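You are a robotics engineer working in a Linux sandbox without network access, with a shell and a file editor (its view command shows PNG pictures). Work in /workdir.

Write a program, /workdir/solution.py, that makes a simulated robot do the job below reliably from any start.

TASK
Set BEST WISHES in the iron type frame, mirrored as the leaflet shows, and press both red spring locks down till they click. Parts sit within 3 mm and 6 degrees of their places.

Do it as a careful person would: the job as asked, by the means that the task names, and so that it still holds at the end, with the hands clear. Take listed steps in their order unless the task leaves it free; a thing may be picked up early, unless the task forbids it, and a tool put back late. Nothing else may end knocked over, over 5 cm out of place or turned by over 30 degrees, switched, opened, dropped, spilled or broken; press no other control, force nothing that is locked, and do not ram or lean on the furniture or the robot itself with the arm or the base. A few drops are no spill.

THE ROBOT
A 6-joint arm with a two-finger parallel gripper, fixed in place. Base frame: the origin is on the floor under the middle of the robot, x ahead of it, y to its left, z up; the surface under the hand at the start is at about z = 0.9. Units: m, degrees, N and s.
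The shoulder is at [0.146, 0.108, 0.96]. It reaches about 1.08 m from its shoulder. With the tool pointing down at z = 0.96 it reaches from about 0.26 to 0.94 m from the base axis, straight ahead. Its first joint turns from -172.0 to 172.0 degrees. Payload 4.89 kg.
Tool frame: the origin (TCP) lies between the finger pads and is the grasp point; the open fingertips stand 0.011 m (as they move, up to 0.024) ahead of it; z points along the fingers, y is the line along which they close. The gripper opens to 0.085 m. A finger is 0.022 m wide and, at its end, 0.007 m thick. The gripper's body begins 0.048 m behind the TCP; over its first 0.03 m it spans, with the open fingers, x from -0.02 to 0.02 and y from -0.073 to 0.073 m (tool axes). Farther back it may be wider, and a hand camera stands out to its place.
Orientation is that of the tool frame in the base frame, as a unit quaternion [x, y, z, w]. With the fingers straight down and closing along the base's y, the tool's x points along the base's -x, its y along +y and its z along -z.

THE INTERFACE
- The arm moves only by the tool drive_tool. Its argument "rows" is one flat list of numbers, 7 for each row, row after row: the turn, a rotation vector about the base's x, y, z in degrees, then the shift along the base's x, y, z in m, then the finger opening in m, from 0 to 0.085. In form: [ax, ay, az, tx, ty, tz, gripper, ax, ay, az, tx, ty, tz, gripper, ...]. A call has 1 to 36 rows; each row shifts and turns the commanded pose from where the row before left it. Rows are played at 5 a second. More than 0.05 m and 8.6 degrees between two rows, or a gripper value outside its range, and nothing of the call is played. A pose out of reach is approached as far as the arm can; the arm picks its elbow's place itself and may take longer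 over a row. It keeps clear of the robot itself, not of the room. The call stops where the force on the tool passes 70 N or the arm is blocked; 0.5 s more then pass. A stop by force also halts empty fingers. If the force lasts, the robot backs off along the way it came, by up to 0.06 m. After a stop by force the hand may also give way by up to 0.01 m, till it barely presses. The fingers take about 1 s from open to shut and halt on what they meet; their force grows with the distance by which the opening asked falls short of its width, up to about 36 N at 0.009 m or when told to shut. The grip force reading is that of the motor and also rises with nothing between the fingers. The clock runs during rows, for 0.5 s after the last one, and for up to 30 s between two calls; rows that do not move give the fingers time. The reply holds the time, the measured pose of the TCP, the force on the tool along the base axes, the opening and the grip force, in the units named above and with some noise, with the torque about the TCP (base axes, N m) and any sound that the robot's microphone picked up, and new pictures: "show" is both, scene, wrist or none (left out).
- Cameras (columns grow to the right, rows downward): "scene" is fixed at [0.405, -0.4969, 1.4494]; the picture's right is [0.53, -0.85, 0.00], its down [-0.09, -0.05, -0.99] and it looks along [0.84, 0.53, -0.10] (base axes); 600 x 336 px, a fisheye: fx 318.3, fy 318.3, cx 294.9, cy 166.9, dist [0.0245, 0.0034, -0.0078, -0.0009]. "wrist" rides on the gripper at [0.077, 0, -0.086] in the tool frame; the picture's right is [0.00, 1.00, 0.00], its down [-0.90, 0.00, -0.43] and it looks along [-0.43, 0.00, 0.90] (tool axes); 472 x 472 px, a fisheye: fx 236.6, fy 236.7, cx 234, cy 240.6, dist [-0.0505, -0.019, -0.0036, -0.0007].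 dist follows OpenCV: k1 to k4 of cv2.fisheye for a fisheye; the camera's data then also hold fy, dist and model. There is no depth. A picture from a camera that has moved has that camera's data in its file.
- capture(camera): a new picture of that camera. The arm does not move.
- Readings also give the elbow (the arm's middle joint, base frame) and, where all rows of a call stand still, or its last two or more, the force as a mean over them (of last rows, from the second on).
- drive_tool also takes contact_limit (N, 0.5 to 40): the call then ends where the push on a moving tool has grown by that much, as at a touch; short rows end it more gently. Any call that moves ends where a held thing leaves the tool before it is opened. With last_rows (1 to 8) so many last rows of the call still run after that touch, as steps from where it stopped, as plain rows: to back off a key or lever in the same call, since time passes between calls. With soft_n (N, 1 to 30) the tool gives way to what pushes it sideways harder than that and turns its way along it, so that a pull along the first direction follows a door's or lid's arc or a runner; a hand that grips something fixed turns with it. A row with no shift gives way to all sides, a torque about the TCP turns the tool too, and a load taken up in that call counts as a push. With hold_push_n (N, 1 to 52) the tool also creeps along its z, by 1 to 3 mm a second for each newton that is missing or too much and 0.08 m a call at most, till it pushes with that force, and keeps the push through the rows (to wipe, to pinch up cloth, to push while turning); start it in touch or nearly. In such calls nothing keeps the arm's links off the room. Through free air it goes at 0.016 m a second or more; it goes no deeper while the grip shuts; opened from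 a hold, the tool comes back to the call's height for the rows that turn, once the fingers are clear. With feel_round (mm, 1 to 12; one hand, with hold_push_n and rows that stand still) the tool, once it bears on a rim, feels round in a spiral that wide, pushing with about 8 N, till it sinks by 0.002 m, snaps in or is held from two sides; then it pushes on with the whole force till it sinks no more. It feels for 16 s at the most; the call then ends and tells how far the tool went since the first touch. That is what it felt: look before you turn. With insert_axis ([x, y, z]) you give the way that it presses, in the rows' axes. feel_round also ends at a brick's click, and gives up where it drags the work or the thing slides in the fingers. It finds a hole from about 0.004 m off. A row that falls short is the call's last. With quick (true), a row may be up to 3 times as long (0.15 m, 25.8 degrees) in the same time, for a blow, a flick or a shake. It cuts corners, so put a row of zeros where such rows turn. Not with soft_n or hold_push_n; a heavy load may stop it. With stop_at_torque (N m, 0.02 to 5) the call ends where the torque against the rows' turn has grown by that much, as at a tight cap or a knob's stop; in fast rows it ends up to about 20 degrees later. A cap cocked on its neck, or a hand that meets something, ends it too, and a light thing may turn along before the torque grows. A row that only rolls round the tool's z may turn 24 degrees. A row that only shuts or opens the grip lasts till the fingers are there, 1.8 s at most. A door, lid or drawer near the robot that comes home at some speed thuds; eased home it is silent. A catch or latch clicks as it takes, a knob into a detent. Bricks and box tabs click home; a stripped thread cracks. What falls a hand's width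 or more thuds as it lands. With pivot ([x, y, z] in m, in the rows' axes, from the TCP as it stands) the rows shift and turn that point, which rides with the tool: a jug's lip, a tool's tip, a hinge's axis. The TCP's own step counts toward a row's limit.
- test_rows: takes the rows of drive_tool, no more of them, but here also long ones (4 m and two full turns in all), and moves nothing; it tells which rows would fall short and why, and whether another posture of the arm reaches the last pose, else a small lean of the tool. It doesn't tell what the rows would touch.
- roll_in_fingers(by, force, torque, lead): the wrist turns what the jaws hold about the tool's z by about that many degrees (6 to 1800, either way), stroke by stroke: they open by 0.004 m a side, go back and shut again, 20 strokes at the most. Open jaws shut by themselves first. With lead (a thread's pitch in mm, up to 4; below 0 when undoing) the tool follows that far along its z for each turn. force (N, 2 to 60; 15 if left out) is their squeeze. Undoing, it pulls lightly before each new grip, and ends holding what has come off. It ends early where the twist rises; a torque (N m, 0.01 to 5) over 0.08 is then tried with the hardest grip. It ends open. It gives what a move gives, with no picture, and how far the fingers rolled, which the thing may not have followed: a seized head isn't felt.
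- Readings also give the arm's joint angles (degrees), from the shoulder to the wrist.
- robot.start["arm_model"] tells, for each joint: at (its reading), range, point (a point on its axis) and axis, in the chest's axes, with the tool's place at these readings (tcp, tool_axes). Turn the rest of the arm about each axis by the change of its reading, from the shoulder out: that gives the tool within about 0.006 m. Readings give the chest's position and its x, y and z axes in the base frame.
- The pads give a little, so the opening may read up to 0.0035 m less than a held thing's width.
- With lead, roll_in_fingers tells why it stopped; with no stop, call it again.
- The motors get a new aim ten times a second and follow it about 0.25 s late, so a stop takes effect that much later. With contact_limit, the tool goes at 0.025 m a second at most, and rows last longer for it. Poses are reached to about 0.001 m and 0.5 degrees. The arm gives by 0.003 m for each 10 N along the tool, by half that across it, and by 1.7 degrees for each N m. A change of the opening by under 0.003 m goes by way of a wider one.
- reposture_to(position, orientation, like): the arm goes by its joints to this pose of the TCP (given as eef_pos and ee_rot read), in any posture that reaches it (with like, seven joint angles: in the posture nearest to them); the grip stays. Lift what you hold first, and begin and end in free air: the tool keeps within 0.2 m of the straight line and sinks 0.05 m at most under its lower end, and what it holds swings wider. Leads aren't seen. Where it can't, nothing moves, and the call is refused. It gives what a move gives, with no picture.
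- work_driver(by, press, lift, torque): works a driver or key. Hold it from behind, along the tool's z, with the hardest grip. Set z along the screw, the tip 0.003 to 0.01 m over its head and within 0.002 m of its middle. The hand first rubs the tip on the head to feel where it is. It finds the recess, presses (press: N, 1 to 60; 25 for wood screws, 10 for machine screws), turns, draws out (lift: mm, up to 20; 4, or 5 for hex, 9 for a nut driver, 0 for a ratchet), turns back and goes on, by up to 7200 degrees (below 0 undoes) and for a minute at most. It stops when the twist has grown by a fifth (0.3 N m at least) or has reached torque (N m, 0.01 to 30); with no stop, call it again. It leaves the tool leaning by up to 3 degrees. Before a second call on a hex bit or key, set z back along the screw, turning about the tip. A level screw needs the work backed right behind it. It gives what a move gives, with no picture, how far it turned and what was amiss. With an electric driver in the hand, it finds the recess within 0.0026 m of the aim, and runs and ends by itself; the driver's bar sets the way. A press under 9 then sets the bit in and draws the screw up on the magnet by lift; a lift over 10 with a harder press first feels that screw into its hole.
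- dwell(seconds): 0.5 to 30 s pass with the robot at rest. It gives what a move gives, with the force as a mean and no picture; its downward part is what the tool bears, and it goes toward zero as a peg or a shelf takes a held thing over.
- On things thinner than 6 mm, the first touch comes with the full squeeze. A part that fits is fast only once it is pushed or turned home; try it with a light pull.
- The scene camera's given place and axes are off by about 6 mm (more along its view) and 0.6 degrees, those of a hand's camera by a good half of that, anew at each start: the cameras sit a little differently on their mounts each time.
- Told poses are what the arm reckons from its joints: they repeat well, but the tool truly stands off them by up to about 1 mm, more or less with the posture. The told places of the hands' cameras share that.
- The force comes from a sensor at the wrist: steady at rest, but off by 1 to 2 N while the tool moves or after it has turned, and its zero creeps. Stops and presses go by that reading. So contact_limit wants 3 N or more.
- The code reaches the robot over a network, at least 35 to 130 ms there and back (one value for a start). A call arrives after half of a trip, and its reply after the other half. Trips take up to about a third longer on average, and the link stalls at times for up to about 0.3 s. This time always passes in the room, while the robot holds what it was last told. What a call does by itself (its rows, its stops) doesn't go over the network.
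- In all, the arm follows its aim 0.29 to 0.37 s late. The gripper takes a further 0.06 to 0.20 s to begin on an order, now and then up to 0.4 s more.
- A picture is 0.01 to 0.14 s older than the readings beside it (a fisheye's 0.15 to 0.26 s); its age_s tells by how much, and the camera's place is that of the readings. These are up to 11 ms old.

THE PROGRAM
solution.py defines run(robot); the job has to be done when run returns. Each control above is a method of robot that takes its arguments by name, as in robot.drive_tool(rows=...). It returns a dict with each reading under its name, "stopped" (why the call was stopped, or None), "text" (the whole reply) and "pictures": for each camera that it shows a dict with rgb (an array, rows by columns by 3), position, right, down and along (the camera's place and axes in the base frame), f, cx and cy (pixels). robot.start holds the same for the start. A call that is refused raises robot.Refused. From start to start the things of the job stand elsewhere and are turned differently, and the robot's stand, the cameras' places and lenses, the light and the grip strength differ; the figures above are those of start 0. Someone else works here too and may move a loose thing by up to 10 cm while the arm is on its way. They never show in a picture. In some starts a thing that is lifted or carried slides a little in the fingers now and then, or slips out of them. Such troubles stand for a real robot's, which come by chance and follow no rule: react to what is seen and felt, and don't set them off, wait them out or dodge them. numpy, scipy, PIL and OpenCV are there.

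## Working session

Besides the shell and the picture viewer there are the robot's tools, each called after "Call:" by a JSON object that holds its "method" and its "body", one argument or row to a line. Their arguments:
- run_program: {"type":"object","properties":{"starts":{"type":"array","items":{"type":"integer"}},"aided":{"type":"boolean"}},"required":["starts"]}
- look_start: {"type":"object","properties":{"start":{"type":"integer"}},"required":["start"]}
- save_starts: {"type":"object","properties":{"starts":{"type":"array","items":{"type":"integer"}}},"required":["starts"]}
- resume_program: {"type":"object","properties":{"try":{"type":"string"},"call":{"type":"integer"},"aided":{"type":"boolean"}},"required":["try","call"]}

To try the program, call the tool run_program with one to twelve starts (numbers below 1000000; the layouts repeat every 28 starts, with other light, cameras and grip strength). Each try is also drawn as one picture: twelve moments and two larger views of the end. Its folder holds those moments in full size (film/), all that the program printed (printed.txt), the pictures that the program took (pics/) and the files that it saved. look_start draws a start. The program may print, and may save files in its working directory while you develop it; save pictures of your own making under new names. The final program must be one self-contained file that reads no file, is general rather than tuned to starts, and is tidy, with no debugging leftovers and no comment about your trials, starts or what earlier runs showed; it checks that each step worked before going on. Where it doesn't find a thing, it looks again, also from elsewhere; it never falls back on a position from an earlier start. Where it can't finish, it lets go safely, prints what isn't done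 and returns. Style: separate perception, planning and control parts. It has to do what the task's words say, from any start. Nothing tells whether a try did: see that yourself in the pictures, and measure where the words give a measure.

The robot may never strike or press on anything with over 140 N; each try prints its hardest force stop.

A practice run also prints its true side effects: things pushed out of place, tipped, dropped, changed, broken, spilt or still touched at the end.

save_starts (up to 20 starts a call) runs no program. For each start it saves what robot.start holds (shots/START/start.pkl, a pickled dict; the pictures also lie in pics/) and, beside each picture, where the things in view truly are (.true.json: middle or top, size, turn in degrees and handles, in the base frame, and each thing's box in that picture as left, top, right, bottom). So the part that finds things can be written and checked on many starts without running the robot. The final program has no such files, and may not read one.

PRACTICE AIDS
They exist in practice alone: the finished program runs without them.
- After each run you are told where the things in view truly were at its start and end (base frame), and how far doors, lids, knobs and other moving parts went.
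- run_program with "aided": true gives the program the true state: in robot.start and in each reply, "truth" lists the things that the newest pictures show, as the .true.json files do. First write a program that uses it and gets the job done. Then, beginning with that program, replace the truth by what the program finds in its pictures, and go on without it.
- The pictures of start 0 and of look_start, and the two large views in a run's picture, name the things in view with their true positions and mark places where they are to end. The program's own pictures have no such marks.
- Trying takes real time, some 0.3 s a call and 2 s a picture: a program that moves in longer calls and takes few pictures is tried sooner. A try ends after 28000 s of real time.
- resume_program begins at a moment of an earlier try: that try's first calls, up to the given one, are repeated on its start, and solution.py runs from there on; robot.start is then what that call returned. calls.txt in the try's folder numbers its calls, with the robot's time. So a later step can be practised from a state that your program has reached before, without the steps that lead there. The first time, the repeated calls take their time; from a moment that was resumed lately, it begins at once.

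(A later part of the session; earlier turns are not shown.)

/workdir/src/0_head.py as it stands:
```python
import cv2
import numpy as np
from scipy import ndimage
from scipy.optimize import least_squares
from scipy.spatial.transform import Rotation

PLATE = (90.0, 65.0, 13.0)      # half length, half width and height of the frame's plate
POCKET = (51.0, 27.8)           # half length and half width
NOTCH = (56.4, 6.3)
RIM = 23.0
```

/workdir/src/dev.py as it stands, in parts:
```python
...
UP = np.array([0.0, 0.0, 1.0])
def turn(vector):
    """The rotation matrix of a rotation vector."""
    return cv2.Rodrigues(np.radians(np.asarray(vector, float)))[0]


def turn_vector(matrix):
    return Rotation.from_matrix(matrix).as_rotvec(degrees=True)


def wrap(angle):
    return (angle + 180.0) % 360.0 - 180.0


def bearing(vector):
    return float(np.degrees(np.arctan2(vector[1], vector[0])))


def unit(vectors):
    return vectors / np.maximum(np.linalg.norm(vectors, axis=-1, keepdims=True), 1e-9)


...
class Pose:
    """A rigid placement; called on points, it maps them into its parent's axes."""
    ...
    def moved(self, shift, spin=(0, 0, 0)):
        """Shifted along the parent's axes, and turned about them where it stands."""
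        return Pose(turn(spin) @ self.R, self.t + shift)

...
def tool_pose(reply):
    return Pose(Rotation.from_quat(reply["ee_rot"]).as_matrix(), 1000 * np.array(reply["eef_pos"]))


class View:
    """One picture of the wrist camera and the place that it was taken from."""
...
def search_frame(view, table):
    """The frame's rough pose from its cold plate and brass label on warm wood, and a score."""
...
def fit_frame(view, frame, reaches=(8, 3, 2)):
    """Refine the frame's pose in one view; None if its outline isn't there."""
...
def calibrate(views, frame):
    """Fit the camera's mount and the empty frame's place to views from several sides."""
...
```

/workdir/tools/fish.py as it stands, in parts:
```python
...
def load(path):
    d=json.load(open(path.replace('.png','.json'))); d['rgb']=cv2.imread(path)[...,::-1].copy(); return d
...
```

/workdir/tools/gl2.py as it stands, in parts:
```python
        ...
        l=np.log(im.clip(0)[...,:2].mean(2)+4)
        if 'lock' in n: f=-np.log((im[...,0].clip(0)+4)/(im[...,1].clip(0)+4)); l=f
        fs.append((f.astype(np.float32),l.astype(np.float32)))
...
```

View /workdir/v/a.png

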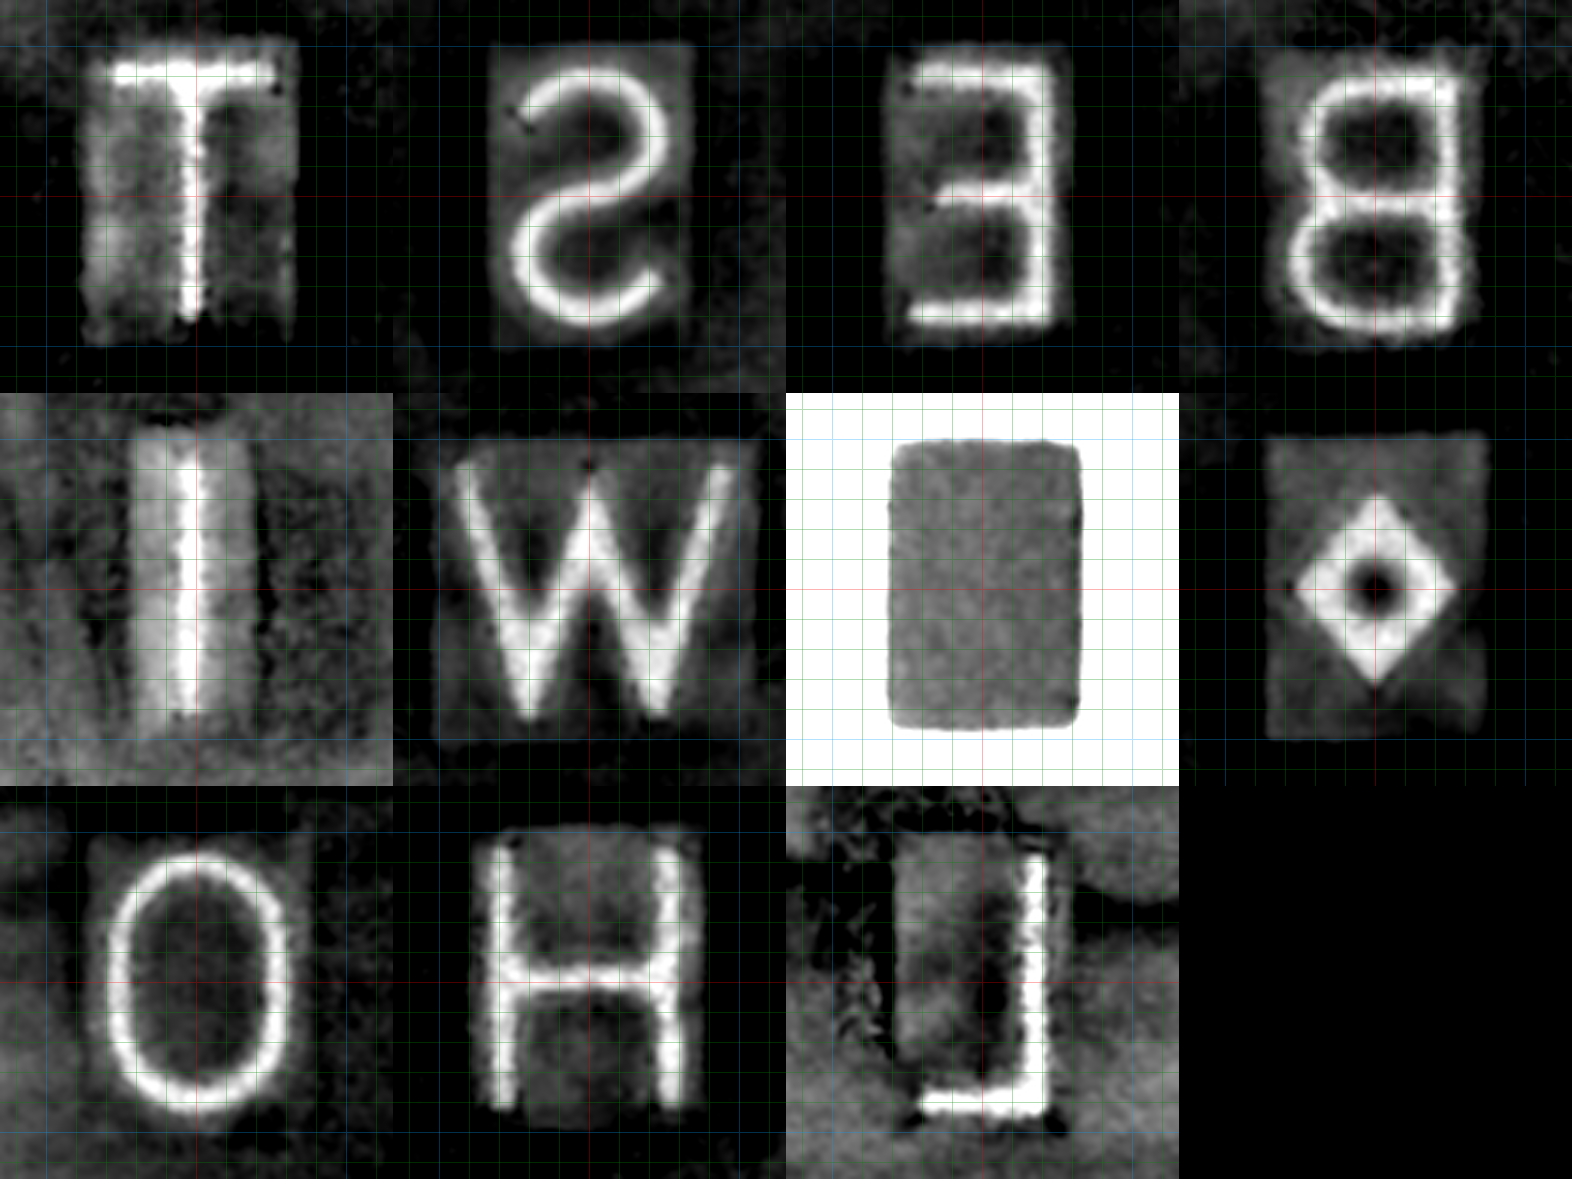

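```bash
cd /workdir; python - <<'E'
import pickle,cv2,numpy as np
np.set_printoptions(suppress=True,linewidth=220,precision=2,floatmode='fixed')
A=pickle.load(open('/tmp/A.pkl','rb'))
for n in ('letter i block','letter h block'):
    print(n,A[n][1][50,30:131:3]); print(A[n][0][50,30:131:3])
im=cv2.imread('v/a.png'); print(im.shape, im[150,100:300:10,1])
S=A['letter s block'][1]
for y in range(28,134,3): print(''.join('#' if v<.3 else '+' if v<.6 else '.' for v in S[y,40:121]))
E
```

```text
letter i block [ 0.28  0.24  0.17  0.12  0.15  0.16  0.17  0.11  0.08  0.19  0.49  0.55  0.65  0.72  0.67  0.86  1.17  1.20  0.82  0.61  0.50  0.50  0.48  0.22 -0.01  0.14  0.13  0.14  0.11  0.09  0.11  0.10  0.21  0.10]
[-0.14 -0.15 -0.15 -0.16 -0.16 -0.16 -0.16 -0.16 -0.17 -0.15 -0.12 -0.11 -0.10 -0.09 -0.10 -0.08 -0.05 -0.04 -0.08 -0.11 -0.12 -0.12 -0.12 -0.15 -0.18 -0.17 -0.17 -0.16 -0.17 -0.17 -0.17 -0.17 -0.15 -0.17]
letter h block [-0.41 -0.48 -0.65 -0.22  0.14  0.32  0.67  0.95  0.66  0.38  0.28  0.29  0.25  0.23  0.29  0.28  0.27  0.30  0.26  0.25  0.25  0.25  0.29  0.34  0.61  0.89  0.96  0.68  0.43  0.25 -0.11 -0.29 -0.30 -0.30]
[-0.17 -0.18 -0.19 -0.15 -0.11 -0.09 -0.06 -0.03 -0.06 -0.09 -0.10 -0.10 -0.10 -0.10 -0.10 -0.10 -0.10 -0.09 -0.10 -0.10 -0.10 -0.10 -0.10 -0.09 -0.06 -0.03 -0.03 -0.05 -0.08 -0.10 -0.14 -0.16 -0.16 -0.16]
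(1179, 1572, 3) [124 108  88  87  73  73  92 112 138 247 226  80  61  39  49  79 106 111 113 101]
#################################################################################
#################################################################################
################################+++++++++++++++++++++############################
########################+++++++++++...+.....+...+++++++##########################
#################++++++++++............................+++#######################
#############+++++++++.....................................++++++++##############
###########+++++++++...............+++++++++++++..............+++++++++##########
##############++++............++++++##########+++++++...........++####+##########
################++.......+++++++###################++++..........+++++++#########
############++++++++++++++++#########################++++..........++++++########
###########+++++++#####################################+++.........++++++########
###############++++####################################+++.........++++++########
######################################################++++.........++++++########
####################################################++++..........+++++##########
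#############################################++++++++...........+++++############
##################################+++++++++++++++.............+++++++############
#############################++++++++.....................+++++++################
#######################+++++..........................++++#######################
####################++++........................++++#############################
#################+++...............+++++++++++###################################
###############+++...........+++++++#############################################
#############+++...........++++##################################################
###########++++..........+++++###################################################
###########+++..........++++#####################################################
##########+++++.........+++######################################################
##########+++++.........++++##########################+++++++++++################
###########++++...........++++######################+++++......+++###############
###############++...........++++++++###########+++++++..........++###############
###############++++.............++++++++++++++++...............+++###############
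##################+++.......................................++++++###############
######################+++...............................+++######################
###########################++++..................+++++###########################
###################################++++++++++####################################
#################################################################################
#################################################################################
#################################################################################
```

```bash
cd /workdir; sed -i "s/if 'lock' in n:/if 'spring' in n:/" tools/gl2.py; python tools/gl2.py >/dev/null
```

```text
(no output)
```

View /workdir/v/a.png

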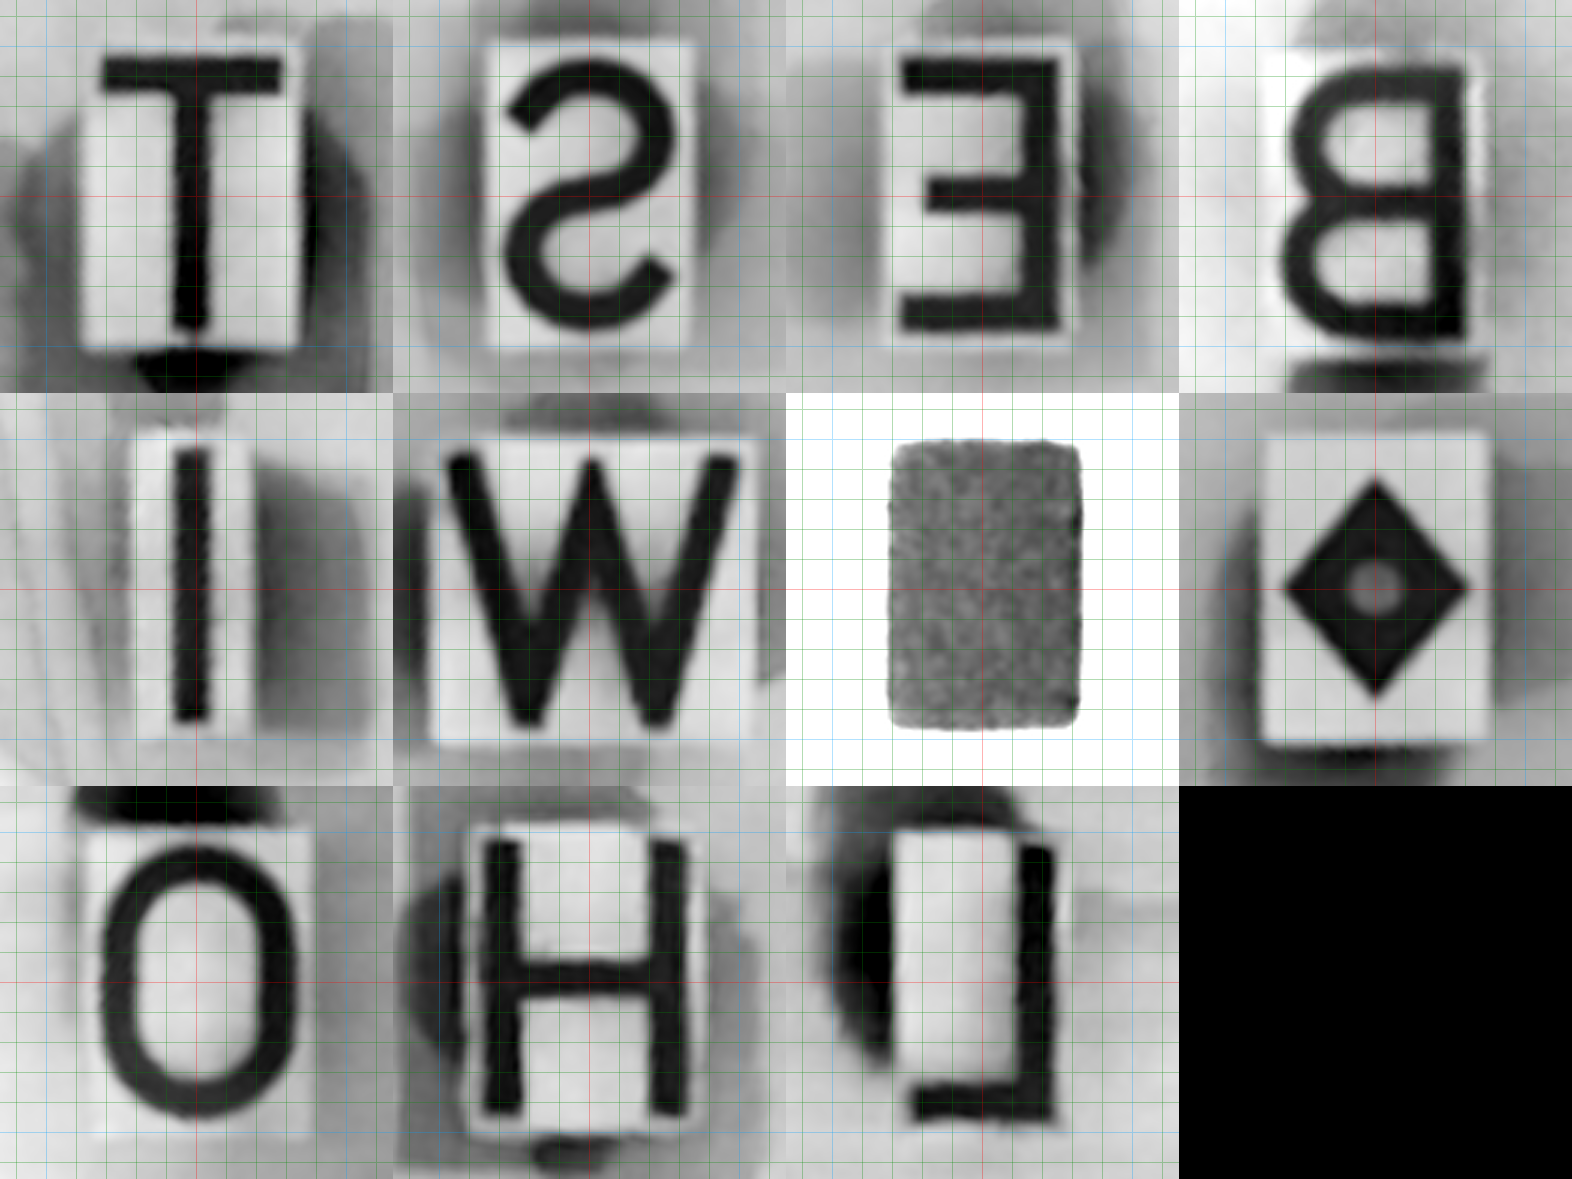

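```bash
cd /workdir; cat tools/steps.py; sed -n '/^def run/,$p' solution.py; head -c 5000 runs/006_start18/printed.txt
```

```text
import sys; sys.path.insert(0,'tools'); sys.path.insert(0,'src')
import pickle,numpy as np
from core0 import *
import bundle as B
np.set_printoptions(suppress=True,linewidth=200,precision=2,floatmode='fixed')
L=pickle.load(open(sys.argv[1]+'/log.pkl','rb'))['log']
F=Pose(turn('z',-135),[0.612,-0.145,0.9]).inv(); p0=None
x=B.x0.copy(); x[:17]=[0.83,-1.17,0.39,-0.35,0.09,0.2,611.29,-145.12,898.97,-135.09,89.4,64.56,50.94,27.75,56.28,6.23,13.14]
def vis(l):
    y=x.copy()
    for rng in (5,2):
        m=B.measure(l,y,'eef',rng); c=B.cam(l,y,'eef')
        def res(v):
            z=y.copy(); z[6:10]=v; return ((B.project(c,B.model(z)[0])-m[0])*m[1]).sum(1)[m[2]>0]
        y[6:10]=least_squares(res,y[6:10],loss='cauchy',f_scale=.4).x
    return np.r_[F.R@(y[6:9]-x[6:9]),y[9]-x[9]]
for l in L:
    p=F(l['eef_pos'])*1000; R=Rotation.from_quat(l['ee_rot'])
    if p0 is None: p0,R0,q0=p,R,np.array(l['joint angles'])
    print(l['tag'],p-p0,F.R@(R*R0.inv()).as_rotvec(degrees=True),vis(l) if l.get('pictures') else '')
def run(robot):
    a=Arm(robot)
    try: go(a)
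    finally: pickle.dump(dict(start=robot.start,log=a.log),open('log.pkl','wb'))
def go(a):
    F=Pose(turn('z',-135),[0.612,-0.145,0.9]); p=cam_pose(F([-0.06,0,0.15]),-135)
    a.go(p.moved([0,0,0.04]),p,hold=2,g=0.021,show='wrist',tag='0')
    for ax in range(2):
        d=np.zeros(3); d[ax]=0.25*MM
        for s,n in ((1,8),(-1,12),(1,4)):
            for _ in range(n): a.rel(F.R@d*s,hold=1,tag=('s',ax,s),show='wrist' if ax==1 else None)
    for s,n in ((1,8),(-1,12),(1,4)):
        for _ in range(n): a.rel([0,0,0],rv=(0,0,0.1*s),hold=1,tag=('r',s))
    g=a.g
    for dd in ([3,0,0],[-3,0,0],[0,3,0],[0,-3,0],[0,0,5]):
        for k in range(4):
            d=F.R@np.array(dd)*MM; e=F.R@np.array([0,0.25,0])*MM*(1 if k<2 else -1)
            a.play([[0,0,0,*d,g],[0]*6+[g],[0,0,0,*(e-d),g],[0]*6+[g]],tag=('b',dd,k),show='wrist')
    for k in range(3): a.rel([0,0,0],hold=10,tag='wait')
    for k in range(3):
        for s in (-1,1):
            for _ in range(3): a.rel([0,0,0.005*s],n=2,tag=('z',s))
    a.rel([0,0,0.1],3)
```

```bash
cd /workdir; python tools/steps.py runs/006_start18
```

```text
0 [0.00 0.00 0.00] [0.00 0.00 0.00] [-0.62 -0.19  0.04  0.01]
('s', 0, 1) [0.00 0.00 0.10] [0.00 0.00 0.00] 
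('s', 0, 1) [0.85 0.57 0.20] [0.00 0.00 0.00] 
('s', 0, 1) [0.85 0.57 0.20] [0.00 0.00 0.00] 
('s', 0, 1) [ 1.34 -0.35  0.00] [0.00 0.00 0.00] 
('s', 0, 1) [2.19 0.21 0.20] [0.00 0.00 0.00] 
('s', 0, 1) [2.19 0.21 0.20] [0.00 0.00 0.00] 
('s', 0, 1) [2.26 0.14 0.20] [0.00 0.00 0.00] 
('s', 0, 1) [2.19 0.21 0.20] [0.00 0.00 0.00] 
('s', 0, -1) [2.26 0.14 0.20] [0.00 0.00 0.00] 
('s', 0, -1) [2.19 0.21 0.20] [0.00 0.00 0.00] 
('s', 0, -1) [2.19 0.21 0.20] [0.00 0.00 0.00] 
('s', 0, -1) [2.19 0.21 0.20] [0.00 0.00 0.00] 
('s', 0, -1) [ 1.20 -0.49  0.10] [0.00 0.00 0.00] 
('s', 0, -1) [ 1.20 -0.49  0.10] [0.00 0.00 0.00] 
('s', 0, -1) [0.64 0.49 0.00] [0.00 0.00 0.00] 
('s', 0, -1) [0.64 0.49 0.00] [0.00 0.00 0.00] 
('s', 0, -1) [-0.14  0.14  0.10] [0.00 0.00 0.00] 
('s', 0, -1) [-0.14  0.14  0.10] [0.00 0.00 0.00] 
('s', 0, -1) [-0.07  0.21  0.10] [0.00 0.00 0.00] 
('s', 0, -1) [-0.07  0.21  0.10] [0.00 0.00 0.00] 
('s', 0, 1) [-0.14  0.14  0.10] [0.00 0.00 0.00] 
('s', 0, 1) [-0.14  0.14  0.10] [0.00 0.00 0.00] 
('s', 0, 1) [-0.07  0.21  0.10] [0.00 0.00 0.00] 
('s', 0, 1) [-0.14  0.14  0.10] [0.00 0.00 0.00] 
('s', 1, 1) [-0.14  0.14  0.10] [0.00 0.00 0.00] [-0.68 -0.00  0.06  0.02]
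('s', 1, 1) [0.85 0.57 0.00] [0.00 0.00 0.00] [-0.59 -0.05  0.07  0.04]
('s', 1, 1) [0.85 0.57 0.00] [0.00 0.00 0.00] [-0.56 -0.05 -0.00  0.04]
('s', 1, 1) [0.35 1.34 0.10] [0.00 0.00 0.00] [-0.59 -0.17  0.12  0.01]
('s', 1, 1) [0.35 1.34 0.10] [0.00 0.00 0.00] [-0.60 -0.18  0.11  0.01]
('s', 1, 1) [0.35 1.34 0.10] [0.00 0.00 0.00] [-0.61 -0.17  0.11 -0.00]
('s', 1, 1) [0.35 1.34 0.10] [0.00 0.00 0.00] [-0.60 -0.18  0.12 -0.00]
('s', 1, 1) [-0.42  2.12  0.10] [0.00 0.00 0.00] [-0.92 -0.26  0.06  0.01]
('s', 1, -1) [-0.35  2.05  0.10] [0.00 0.00 0.00] [-0.88 -0.32  0.09  0.02]
('s', 1, -1) [ 0.42  1.56 -0.10] [0.00 0.00 0.00] [-0.56  0.03 -0.08 -0.00]
('s', 1, -1) [ 0.42  1.56 -0.10] [0.00 0.00 0.00] [-0.54  0.07 -0.07  0.00]
('s', 1, -1) [ 0.42  1.56 -0.10] [0.00 0.00 0.00] [-0.51  0.05 -0.11  0.00]
('s', 1, -1) [ 0.42  1.56 -0.10] [0.00 0.00 0.00] [-0.52  0.06 -0.10 -0.02]
('s', 1, -1) [0.78 0.35 0.20] [0.00 0.00 0.00] [-0.64 -0.31  0.21  0.04]
('s', 1, -1) [0.71 0.42 0.20] [0.00 0.00 0.00] [-0.67 -0.23  0.26  0.01]
('s', 1, -1) [0.78 0.35 0.20] [0.00 0.00 0.00] [-0.59 -0.28  0.22  0.02]
('s', 1, -1) [-0.21  0.07  0.10] [0.00 0.00 0.00] [-0.75 -0.15  0.01  0.00]
('s', 1, -1) [ 0.42 -0.57  0.10] [0.00 0.00 0.00] [-0.57  0.21  0.11  0.01]
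('s', 1, -1) [ 0.42 -0.57  0.00] [0.00 0.00 0.00] [-0.58  0.14 -0.00  0.01]
('s', 1, -1) [ 0.42 -0.57  0.10] [0.00 0.00 0.00] [-0.56  0.14  0.09  0.01]
('s', 1, 1) [ 0.42 -0.57  0.10] [0.00 0.00 0.00] [-0.54  0.14  0.10  0.01]
('s', 1, 1) [ 0.42 -0.57  0.10] [0.00 0.00 0.00] [-0.55  0.15  0.11  0.01]
('s', 1, 1) [ 0.42 -0.57  0.10] [0.00 0.00 0.00] [-0.55  0.15  0.09  0.01]
('s', 1, 1) [-0.07  0.07  0.30] [0.00 0.00 0.00] [-0.59 -0.12  0.32  0.03]
('r', 1) [-0.07  0.07  0.40] [0.00 0.00 0.00] 
('r', 1) [-0.07  0.07  0.40] [0.00 0.00 0.00] 
('r', 1) [-0.07  0.07  0.40] [0.00 0.00 0.00] 
('r', 1) [-0.07  0.07  0.40] [0.00 0.00 0.00] 
('r', 1) [-0.07  0.07  0.40] [-0.00 -0.00  0.51] 
('r', 1) [-0.07  0.07  0.40] [-0.00 -0.00  0.51] 
('r', 1) [-0.07  0.07  0.40] [-0.00 -0.00  0.51] 
('r', 1) [-0.07  0.07  0.40] [-0.00 -0.00  0.51] 
('r', -1) [-0.07  0.07  0.40] [-0.00 -0.00  0.51] 
('r', -1) [-0.07  0.07  0.40] [-0.00 -0.00  0.51] 
('r', -1) [-0.07  0.07  0.40] [-0.00 -0.00  0.51] 
('r', -1) [-0.07  0.07  0.40] [-0.00 -0.00  0.51] 
('r', -1) [-0.07  0.07  0.40] [0.00 0.00 0.00] 
('r', -1) [-0.07  0.07  0.40] [0.00 0.00 0.00] 
('r', -1) [-0.07  0.07  0.40] [0.00 0.00 0.00] 
('r', -1) [-0.07  0.07  0.40] [0.00 0.00 0.00] 
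('r', -1) [-0.07  0.07  0.40] [0.00 0.00 0.00] 
('r', -1) [-0.07  0.07  0.40] [ 0.00  0.00 -0.51] 
('r', -1) [-0.07  0.07  0.40] [ 0.00  0.00 -0.51] 
('r', -1) [-0.07  0.07  0.40] [ 0.00  0.00 -0.51] 
('r', 1) [-0.07  0.07  0.40] [ 0.00  0.00 -0.51] 
('r', 1) [-0.07  0.07  0.40] [ 0.00  0.00 -0.51] 
('r', 1) [-0.07  0.07  0.40] [ 0.00  0.00 -0.51] 
('r', 1) [ 0.71  0.57 -0.10] [0.00 0.00 0.00] 
('b', [3, 0, 0], 0) [ 0.64  0.49 -0.20] [0.00 0.00 0.00] [-0.64 -0.18 -0.07  0.01]
('b', [3, 0, 0], 1) [ 0.71  0.42 -0.20] [0.00 0.00 0.00] [-0.62 -0.09 -0.04  0.02]
('b', [3, 0, 0], 2) [ 0.71  0.28 -0.20] [0.00 0.00 0.00] [-0.58 -0.13 -0.04 -0.01]
('b', [3, 0, 0], 3) [ 0.64  0.21 -0.20] [0.00 0.00 0.00] [-0.60 -0.14 -0.06  0.01]
('b', [-3, 0, 0], 0) [ 0.71  0.14 -0.30] [0.00 0.00 0.00] [-0.58 -0.05 -0.11  0.01]
('b', [-3, 0, 0], 1) [0.42 1.13 0.00] [0.00 0.00 0.00] [-0.60 -0.05  0.06  0.05]
('b', [-3, 0, 0], 2) [ 0.57  0.99 -0.10] [0.00 0.00 0.00] [-0.47 -0.03  0.03  0.03]
('b', [-3, 0, 0], 3) [ 0.28 -0.42 -0.10] [0.00 0.00 0.00] [-0.56 -0.19  0.03 -0.04]
('b', [0, 3, 0], 0) [ 0.49  1.20 -0.20] [0.00 0.00 0.00] [-0.58  0.06 -0.16  0.02]
('b', [0, 3, 0], 1) [ 0.42  1.13 -0.30] [0.00 0.00 0.00] [-0.61  0.02 -0.15  0.02]
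('b', [0, 3, 0], 2) [ 0.42  1.13 -0.20] [0.00 0.00 0.00] [-0.59  0.05 -0.08  0.01]
('b', [0, 3, 0], 3) [ 0.57 -0.14  0.20] [0.00 0.00 0.00] [-0.73 -0.27  0.39 -0.00]
('b', [0, -3, 0], 0) [ 0.49 -0.21  0.10] [0.00 0.00 0.00] [-0.71 -0.23  0.33  0.00]
('b', [0, -3, 0], 1) [-0.07  0.78  0.00] [0.00 0.00 0.00] [-0.88 -0.06  0.18  0.02]
('b', [0, -3, 0], 2) [-0.21  0.49 -0.10] [0.00 0.00 0.00] [-0.97 -0.15  0.13 -0.01]
('b', [0, -3, 0], 3) [ 0.42 -0.28 -0.20] [0.00 0.00 0.00] [-0.63 -0.11  0.01  0.02]
('b', [0, 0, 5], 0) [ 0.00  0.42 -0.20] [0.00 0.00 0.00] [-0.71 -0.14  0.24 -0.00]
('b', [0, 0, 5], 1) [0.00 0.28 0.00] [0.00 0.00 0.00] [-0.75 -0.19  0.12 -0.00]
('b', [0, 0, 5], 2) [ 0.00  0.28 -0.30] [0.00 0.00 0.00] [-0.77 -0.09  0.07  0.03]
('b', [0, 0, 5], 3) [0.00 0.14 0.00] [0.00 0.00 0.00] [-0.78 -0.18  0.12  0.01]
wait [0.00 0.14 0.10] [0.00 0.00 0.00] 
wait [0.00 0.14 0.10] [0.00 0.00 0.00] 
wait [0.00 0.14 0.10] [0.00 0.00 0.00] 
('z', -1) [ 0.07  0.21 -4.90] [0.00 0.00 0.00] 
('z', -1) [  0.14   0.14 -10.00] [0.00 0.00 0.00] 
('z', -1) [  0.28   0.14 -15.20] [0.00 0.00 0.00] 
('z', 1) [ -0.14  -0.28 -10.20] [0.00 0.00 0.00] 
('z', 1) [ 0.00 -0.28 -5.40] [0.00 0.00 0.00] 
('z', 1) [ 0.21 -0.07 -0.10] [0.00 0.00 0.00] 
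('z', -1) [ 0.14 -0.14 -5.30] [0.00 0.00 0.00] 
('z', -1) [  0.35  -0.21 -10.30] [0.00 0.00 0.00] 
('z', -1) [  0.07  -0.21 -15.30] [0.00 0.00 0.00] 
('z', 1) [  0.21  -0.35 -10.40] [0.00 0.00 0.00] 
('z', 1) [ 0.14 -0.42 -5.50] [0.00 0.00 0.00] 
('z', 1) [ 0.07 -0.21 -0.40] [0.00 0.00 0.00] 
('z', -1) [ 0.07 -0.21 -5.70] [0.00 0.00 0.00] 
('z', -1) [ -0.07  -0.49 -10.00] [0.00 0.00 0.00] 
('z', -1) [  0.07  -0.07 -15.50] [0.00 0.00 0.00] 
('z', 1) [  0.07  -0.35 -10.50] [0.00 0.00 0.00] 
('z', 1) [ 0.85 -0.14 -5.70] [0.00 0.00 0.00] 
('z', 1) [ 0.85  0.00 -0.10] [0.00 0.00 0.00] 
None [ 0.92 -0.07 99.90] [0.00 0.00 0.00] 
```

```bash
cd /workdir; python - <<'E'
import pickle,json,glob,numpy as np
np.set_printoptions(suppress=True,linewidth=200,precision=4)
for s in range(20):
    st=pickle.load(open(f'shots/{s}/start.pkl','rb'))
    th=[]
    for f in glob.glob(f'shots/{s}/pics/*wrist*.true.json'):
        d=json.load(open(f)); th+= d if isinstance(d,list) else d.get('things',[])
    print(s,np.round(st['eef_pos'],3),np.round(st['ee_rot'],2),st['joint angles'],np.round(st['chest position'],3),sorted({t['foot_top_z'][0] for t in th if 'foot_top_z' in t}), len(th))
print(st['arm_model'])
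E
```

```text
0 [ 0.524 -0.2    1.184] [0. 1. 0. 0.] [-38.8, -0.4, 0.0, 84.4, 84.0, 90.0, -38.8] [ 0.   -0.    0.96] [0.9, 0.904] 16
1 [0.446 0.081 1.212] [0. 1. 0. 0.] [-8.0, -15.3, 0.0, 93.1, 77.9, 90.0, -8.0] [-0.   -0.    0.96] [0.9, 0.904] 16
2 [ 0.454 -0.138  1.242] [0. 1. 0. 0.] [-38.1, -11.1, 0.0, 85.2, 74.1, 90.0, -38.1] [ 0.   -0.    0.96] [0.9, 0.904] 16
3 [ 0.507 -0.191  1.179] [-0.  1.  0.  0.] [-39.2, -3.1, 0.0, 87.7, 84.6, 90.0, -39.2] [0.   0.   0.96] [0.9, 0.904] 16
4 [ 0.483 -0.284  1.171] [0. 1. 0. 0.] [-49.2, 0.1, 0.0, 85.7, 85.8, 90.0, -49.1] [-0.    0.    0.96] [0.9, 0.904] 16
5 [0.467 0.195 1.157] [0. 1. 0. 0.] [8.4, -8.2, 0.0, 95.5, 87.4, 90.0, 8.4] [-0.   -0.    0.96] [0.9, 0.904] 14
6 [ 0.371 -0.301  1.23 ] [-0.  1.  0. -0.] [-62.2, -9.4, 0.0, 85.7, 76.2, 90.0, -62.3] [-0.    0.    0.96] [0.9, 0.904] 16
7 [ 0.455 -0.135  1.234] [-0.  1.  0.  0.] [-37.6, -11.4, 0.0, 86.8, 75.4, 90.0, -37.6] [ 0.   -0.    0.96] [0.9, 0.904] 16
8 [ 0.515 -0.192  1.149] [0. 1. 0. 0.] [-38.6, -2.2, 0.0, 91.3, 89.1, 90.0, -38.6] [ 0.   -0.    0.96] [0.9, 0.904] 16
9 [0.523 0.202 1.18 ] [0. 1. 0. 0.] [8.2, -0.5, 0.0, 85.0, 84.6, 90.0, 8.2] [ 0.   -0.    0.96] [0.9, 0.904] 16
10 [ 0.408 -0.355  1.143] [-0.  1.  0.  0.] [-61.2, -1.7, 0.0, 91.7, 90.0, 90.0, -61.3] [0.   0.   0.96] [0.9, 0.904, 0.914] 16
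11 [ 0.424 -0.346  1.179] [-0.  1. -0.  0.] [-59.1, -0.9, 0.0, 85.7, 84.9, 90.0, -59.3] [0.   0.   0.96] [0.9, 0.904] 16
12 [0.451 0.294 1.182] [0. 1. 0. 0.] [21.0, -2.7, 0.0, 87.0, 84.4, 90.0, 21.0] [-0.   -0.    0.96] [0.9, 0.904] 15
13 [ 0.257 -0.499  1.192] [0. 1. 0. 0.] [-83.0, 4.1, 0.0, 78.5, 82.7, 90.0, -83.0] [-0.   -0.    0.96] [0.9, 0.904, 0.914] 16
14 [ 0.559 -0.034  1.194] [-0.  1.  0. -0.] [-19.5, -0.9, 0.0, 83.4, 82.5, 90.0, -19.6] [ 0.   -0.    0.96] [0.9, 0.904] 16
15 [ 0.517 -0.236  1.199] [-0.  1.  0. -0.] [-42.4, 1.2, 0.0, 80.6, 81.7, 90.1, -42.4] [-0.    0.    0.96] [0.9, 0.904] 16
16 [ 0.546 -0.043  1.178] [0. 1. 0. 0.] [-21.0, -2.8, 0.0, 87.6, 84.8, 90.0, -21.0] [-0.   -0.    0.96] [0.9, 0.904] 16
17 [ 0.539 -0.152  1.146] [0. 1. 0. 0.] [-33.2, -1.0, 0.0, 90.5, 89.6, 89.9, -33.1] [ 0.   -0.    0.96] [0.9, 0.904] 16
18 [ 0.594 -0.033  1.186] [0. 1. 0. 0.] [-18.0, 3.9, 0.0, 79.7, 83.6, 90.0, -18.0] [ 0.   -0.    0.96] [0.9, 0.904] 16
19 [ 0.474 -0.016  1.246] [-0.  1. -0.  0.] [-21.1, -11.5, 0.0, 84.9, 73.6, 90.1, -21.2] [-0.   -0.    0.96] [0.9, 0.904] 16
{'at': [-21.11, -11.45, 0.0, 84.95, 73.58, 90.05, -21.17], 'range': [[-170.0, 170.0], [-95.0, 112.0], [0.0, 0.0], [2.0, 164.0], [-66.0, 273.0], [-170.0, 170.0], [-175.0, 175.0]], 'point': [[0.06, 0.0, 0.0], [0.1097, 0.1287, 0.0], [0.1097, 0.1287, 0.0], [-0.0162, 0.0369, 0.4165], [0.3344, -0.0985, 0.5279], [0.3802, 0.02, 0.5279], [0.4736, -0.0161, 0.428]], 'axis': [[0.0, 0.0, 1.0], [0.3602, 0.9329, 0.0], [0.0, 0.0, 0.0], [0.3602, 0.9329, 0.0], [-0.3602, -0.9329, 0.0], [-0.9329, 0.3602, -0.0015], [0.0011, -0.0014, -1.0]], 'slides': [False, False, False, False, False, False, False], 'tcp': [0.4737, -0.0163, 0.286], 'tool_axes': [[-1.0, -0.001, -0.0011], [-0.001, 1.0, -0.0014], [0.0011, -0.0014, -1.0]]}
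```

```bash
cd /workdir; cat > src/e_kinematics.py <<'E'


# ----------------------------------------------------------------------------
# Planning
# ----------------------------------------------------------------------------

def hand_rotation(heading, lean=0.0):
    """Fingers down and the camera looking along the heading; a lean tips the fingers that way."""
    return turn(UP * heading) @ turn((0, 180 - lean, 0))


def heading_of(pose):
    return wrap(bearing(pose.R[:, 1]) - 90)


def camera_at(position, heading, lean=0.0):
    """The tool pose that brings the wrist camera to a position."""
    rotation = hand_rotation(heading, lean)
    return Pose(rotation, position - rotation @ CAMERA)


class Kinematics:
    """The arm's joints, to tell which tool poses it can take."""

    MARGINS = np.array([5, 5, 14, 5, 40, 4])

    def __init__(self, start):
        model = start["arm_model"]
        joints = [i for i, axis in enumerate(model["axis"]) if np.any(axis)]
        chest = np.array(start["chest position"])
        self.axes = unit(np.array(model["axis"])[joints])
        self.points = 1000 * (np.array(model["point"])[joints] + chest)
        self.readings = np.array(model["at"])[joints]
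        self.ranges = np.array(model["range"])[joints]
        self.tool = Pose(tool_pose(start).R, 1000 * (np.array(model["tcp"]) + chest))

    def forward(self, angles):
        """The tool pose and its Jacobian."""
        link, axes, points = Pose(), [], []
        for axis, point, angle in zip(self.axes, self.points, angles - self.readings):
            axes.append(link.R @ axis)
            points.append(link(point))
            rotation = turn(axis * angle)
            link = link * Pose(rotation, point - rotation @ point)
        tool = link * self.tool
        return tool, np.c_[np.cross(axes, tool.t - np.array(points)) / 1000, axes].T

    def swing(self, position):
        """Roughly the first joint's angle with the hand over a position."""
        def angle(point):
            arm = (point - self.points[0])[:2]
            offset = (self.tool.t - self.points[0]) @ self.axes[1]
            return bearing(arm) - np.degrees(np.arcsin(np.clip(offset / np.linalg.norm(arm), -1, 1)))
        return self.readings[0] + wrap(angle(position) - angle(self.tool.t))

    def reaches(self, pose):
        angles = self.readings.copy()
        angles[0] = self.swing(pose.t)
        angles[5] = wrap(angles[0] - heading_of(pose))
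        for _ in range(25):
            tool, jacobian = self.forward(angles)
            error = np.r_[(pose.t - tool.t) / 1000, cv2.Rodrigues(pose.R @ tool.R.T)[0].ravel()]
            if abs(error).max() < 3e-4:
                return bool(np.all((angles > self.ranges[:, 0] + self.MARGINS)
                                   & (angles < self.ranges[:, 1] - self.MARGINS)))
            step = np.linalg.solve(jacobian.T @ jacobian + 1e-5 * np.eye(6), jacobian.T @ error)
            angles += np.degrees(step) * min(1, 0.35 / abs(step).max())
        return False

    def path(self, start, end, stride):
        """Poses from start to end, turning the way round that the last joint can follow."""
        first, last = (self.swing(p.t) + wrap(heading_of(p) - self.swing(p.t)) for p in (start, end))
        tilted = turn(UP * -first) @ start.R
        tilt = turn_vector(turn(UP * -last) @ end.R @ tilted.T)
        count = max(np.linalg.norm(end.t - start.t) / stride, (abs(last - first) + np.linalg.norm(tilt)) / 8)
        return [Pose(turn(UP * (first + k * (last - first))) @ turn(k * tilt) @ tilted,
                     start.t + k * (end.t - start.t)) for k in np.linspace(0, 1, int(count) + 2)[1:]]
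E
cat > src/g_arm.py <<'E'


# ----------------------------------------------------------------------------
# Control
# ----------------------------------------------------------------------------

class Arm:
    """Moves of the tool in the base frame, and what the robot tells of them."""

    def __init__(self, robot):
        self.robot, self.reply = robot, robot.start
        self.kinematics = Kinematics(robot.start)
        self.opening = 85.0
        self.mount = View(robot.start).mount

    @property
    def pose(self):
        return tool_pose(self.reply)

    @property
    def width(self):
        return 1000 * self.reply["grip_width"]

    def play(self, steps, **options):
        """Play (turn, shift) steps; gives the reason if the robot stopped on the way."""
        rows = [[*spin, *np.divide(shift, 1000), self.opening / 1000] for spin, shift in steps]
        for first in range(0, len(rows), 36):
            self.reply = self.robot.drive_tool(rows=np.ravel(rows[first:first + 36]).tolist(), **options)
            if self.reply["stopped"]:
                return self.reply["stopped"]
        return None

    def move(self, *poses, stride=40.0, rest=0, **options):
        track = [self.pose]
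        for pose in poses:
            track += self.kinematics.path(track[-1], pose, stride)
        steps = [(turn_vector(b.R @ a.R.T), b.t - a.t) for a, b in zip(track, track[1:])]
        return self.play(steps + [STILL] * rest, **options)

    def shift(self, shift, **options):
        return self.move(self.pose.moved(shift), **options)

    def feel(self, shift, force=4.0, stride=2.0):
        """Move gently; tells whether the tool met something."""
        return self.shift(shift, stride=stride, contact_limit=force) is not None

    def grip(self, opening):
        self.opening = opening
        self.play([STILL])

    def look(self):
        self.reply = {**self.reply, **self.robot.capture(camera="wrist")}
        return View(self.reply, self.mount)
E
cat >> src/0_head.py <<'E'
CAMERA = np.array([77.0, 0.0, -86.0])       # the wrist camera's place in the tool frame
STILL = ((0, 0, 0), (0, 0, 0))
E
cat > src/z_log.py <<'E'


import pickle as _pickle, traceback as _tb, time as _time
class _Logger:
    def __init__(s, robot): s._r = robot; s.start = robot.start; s.Refused = robot.Refused; s.log = []; s.notes = []
    def __getattr__(s, name):
        def call(**kw):
            r = getattr(s._r, name)(**kw); s.log.append((name, kw, r)); return r
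        return call
_LOG = None
def note(*a):
    _LOG.notes.append((len(_LOG.log), a))
_run = run
def run(robot):
    global _LOG
    _LOG = _Logger(robot)
    try: _run(_LOG)
    except Exception: print(_tb.format_exc()[-900:])
    finally: _pickle.dump(dict(start=robot.start, log=_LOG.log, notes=_LOG.notes), open('log.pkl', 'wb'))
E
cat > src/x_collect.py <<'E'


def run(robot):
    arm = Arm(robot); kin = arm.kinematics; table = 900.
    frame, score = search_frame(View(robot.start), table)
    print('start score %.2f' % score)
    for spot, h in (((520, -150, 1220), -30), ((520, 100, 1220), 10), ((450, -380, 1220), -60)):
        if score > 0.8: break
        arm.move(Pose(hand_rotation(h), spot), rest=2)
        frame, score = search_frame(arm.look(), table); print('over score %.2f' % score)
    views = []
    for place, h in (((-70, 0, 210), 0), ((-30, 70, 190), 0), ((30, -60, 200), 90), ((-60, -70, 170), 90), ((70, 20, 190), 180), ((10, 75, 180), 270), ((-60, -60, 170), 20)):
        p = camera_at(frame(place), frame.yaw + h)
        if not kin.reaches(p): print('no reach', place); continue
        arm.move(p, rest=2); views.append(arm.look()); note('calib')
        if len(views) == 1:
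            frame = fit_frame(views[0], frame, (20, 8, 3)); frame.t[2] = table
    arm.mount, frame, res = calibrate(views, frame)
    print('cal', np.round(arm.mount - View(robot.start).mount, 2), np.round(frame.t, 1), round(frame.yaw, 2), round(res, 2))
    arm.grip(0)
    p = Pose(hand_rotation(frame.yaw), frame((0, 0, 13 + 23.7 + 8)))
    arm.move(p.moved(UP * 30), p); arm.feel(-UP * 16); print('touch', np.round(arm.pose.t[2] - 36.7, 2), arm.reply['contact_force']); note('touch')
    arm.shift(UP * 70); arm.grip(85)
    for k, y in enumerate((-190, -60, 60)):
        for x in (-220, 20, 260)[::1 - 2 * (k % 2)]:
            spot = frame((x, y, 200))
            for lean, pull in ((0, 0), (10, 20), (20, 50), (30, 90), (30, 140), (30, 200)):
                p = camera_at(spot - pull * unit(spot * [1, 1, 0]), frame.yaw + 90, lean)
                if kin.reaches(p): break
            arm.move(p, rest=2); arm.look(); note('survey')
E
cat > tools/mk.sh <<'E'
#!/bin/bash
# mk.sh main-part : dev build with logging
cd /workdir
cat src/0_head.py src/[a-g]_*.py > src/dev.py
cat src/dev.py "$@" src/z_log.py > solution.py
python -m py_compile solution.py && wc -l solution.py
E
chmod +x tools/mk.sh; tools/mk.sh src/x_collect.py
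```

```text
455 solution.py
```

Call:
{"method": "run_program", "body": {
  "starts": [2],
  "aided": true
}}

```text
start 2: the program ran to its end; ended at 58 s after 37 calls; force stops 0; side effects: none; picture: runs/007_start2/film.png
truly, at the start (base frame, m): spacing bar middle [0.388, -0.135, 0.907], turned 48.0 degrees; diamond block middle [0.869, -0.071, 0.912], turned 122.0 degrees; letter t block middle [0.578, 0.016, 0.912], turned 57.0 degrees; letter s block middle [0.756, -0.007, 0.916], turned -141.0 degrees; letter e block middle [0.661, -0.281, 0.912], turned 129.0 degrees; letter b block middle [0.851, 0.095, 0.912], turned 178.0 degrees; diamond block middle [0.8, -0.114, 0.912], turned 4.0 degrees; letter s block middle [0.602, 0.094, 0.912], turned 3.0 degrees; letter e block middle [0.636, 0.027, 0.912], turned -70.0 degrees; letter h block middle [0.733, 0.104, 0.916], turned -179.0 degrees; letter s block middle [0.578, -0.242, 0.916], turned -42.0 degrees; letter i block middle [0.713, -0.193, 0.912], turned 8.0 degrees; letter w block middle [0.435, -0.032, 0.912], turned 19.0 degrees; spring lock middle [0.56, 0.07, 0.91], turned -147.0 degrees; spring lock middle [0.542, -0.044, 0.91], turned 142.0 degrees; letter o block middle [0.48, -0.25, 0.916], turned -140.0 degrees
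truly, at the end (base frame, m): spacing bar middle [0.388, -0.135, 0.907], turned 48.0 degrees; diamond block middle [0.869, -0.071, 0.912], turned 122.0 degrees; letter t block middle [0.578, 0.016, 0.912], turned 57.0 degrees; letter s block middle [0.756, -0.007, 0.916], turned -141.0 degrees; letter e block middle [0.661, -0.281, 0.912], turned 129.0 degrees; letter b block middle [0.851, 0.095, 0.912], turned 178.0 degrees; diamond block middle [0.8, -0.114, 0.912], turned 4.0 degrees; letter s block middle [0.602, 0.094, 0.912], turned 3.0 degrees; letter e block middle [0.636, 0.027, 0.912], turned -70.0 degrees; letter h block middle [0.733, 0.104, 0.916], turned -179.0 degrees; letter s block middle [0.578, -0.242, 0.916], turned -42.0 degrees; letter i block middle [0.713, -0.193, 0.912], turned 8.0 degrees; letter w block middle [0.435, -0.032, 0.912], turned 19.0 degrees; spring lock middle [0.56, 0.07, 0.91], turned -147.0 degrees; spring lock middle [0.542, -0.044, 0.91], turned 142.0 degrees; type tray middle [0.518, -0.25, 0.905], turned -134.0 degrees
start score 0.94
cal [ 5.06  0.06  0.84 -0.2   0.16  0.05] [ 647.  -109.5  900. ] -135.11 0.15
touch 900.0 [0.7, 0.2, 0.3]
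```

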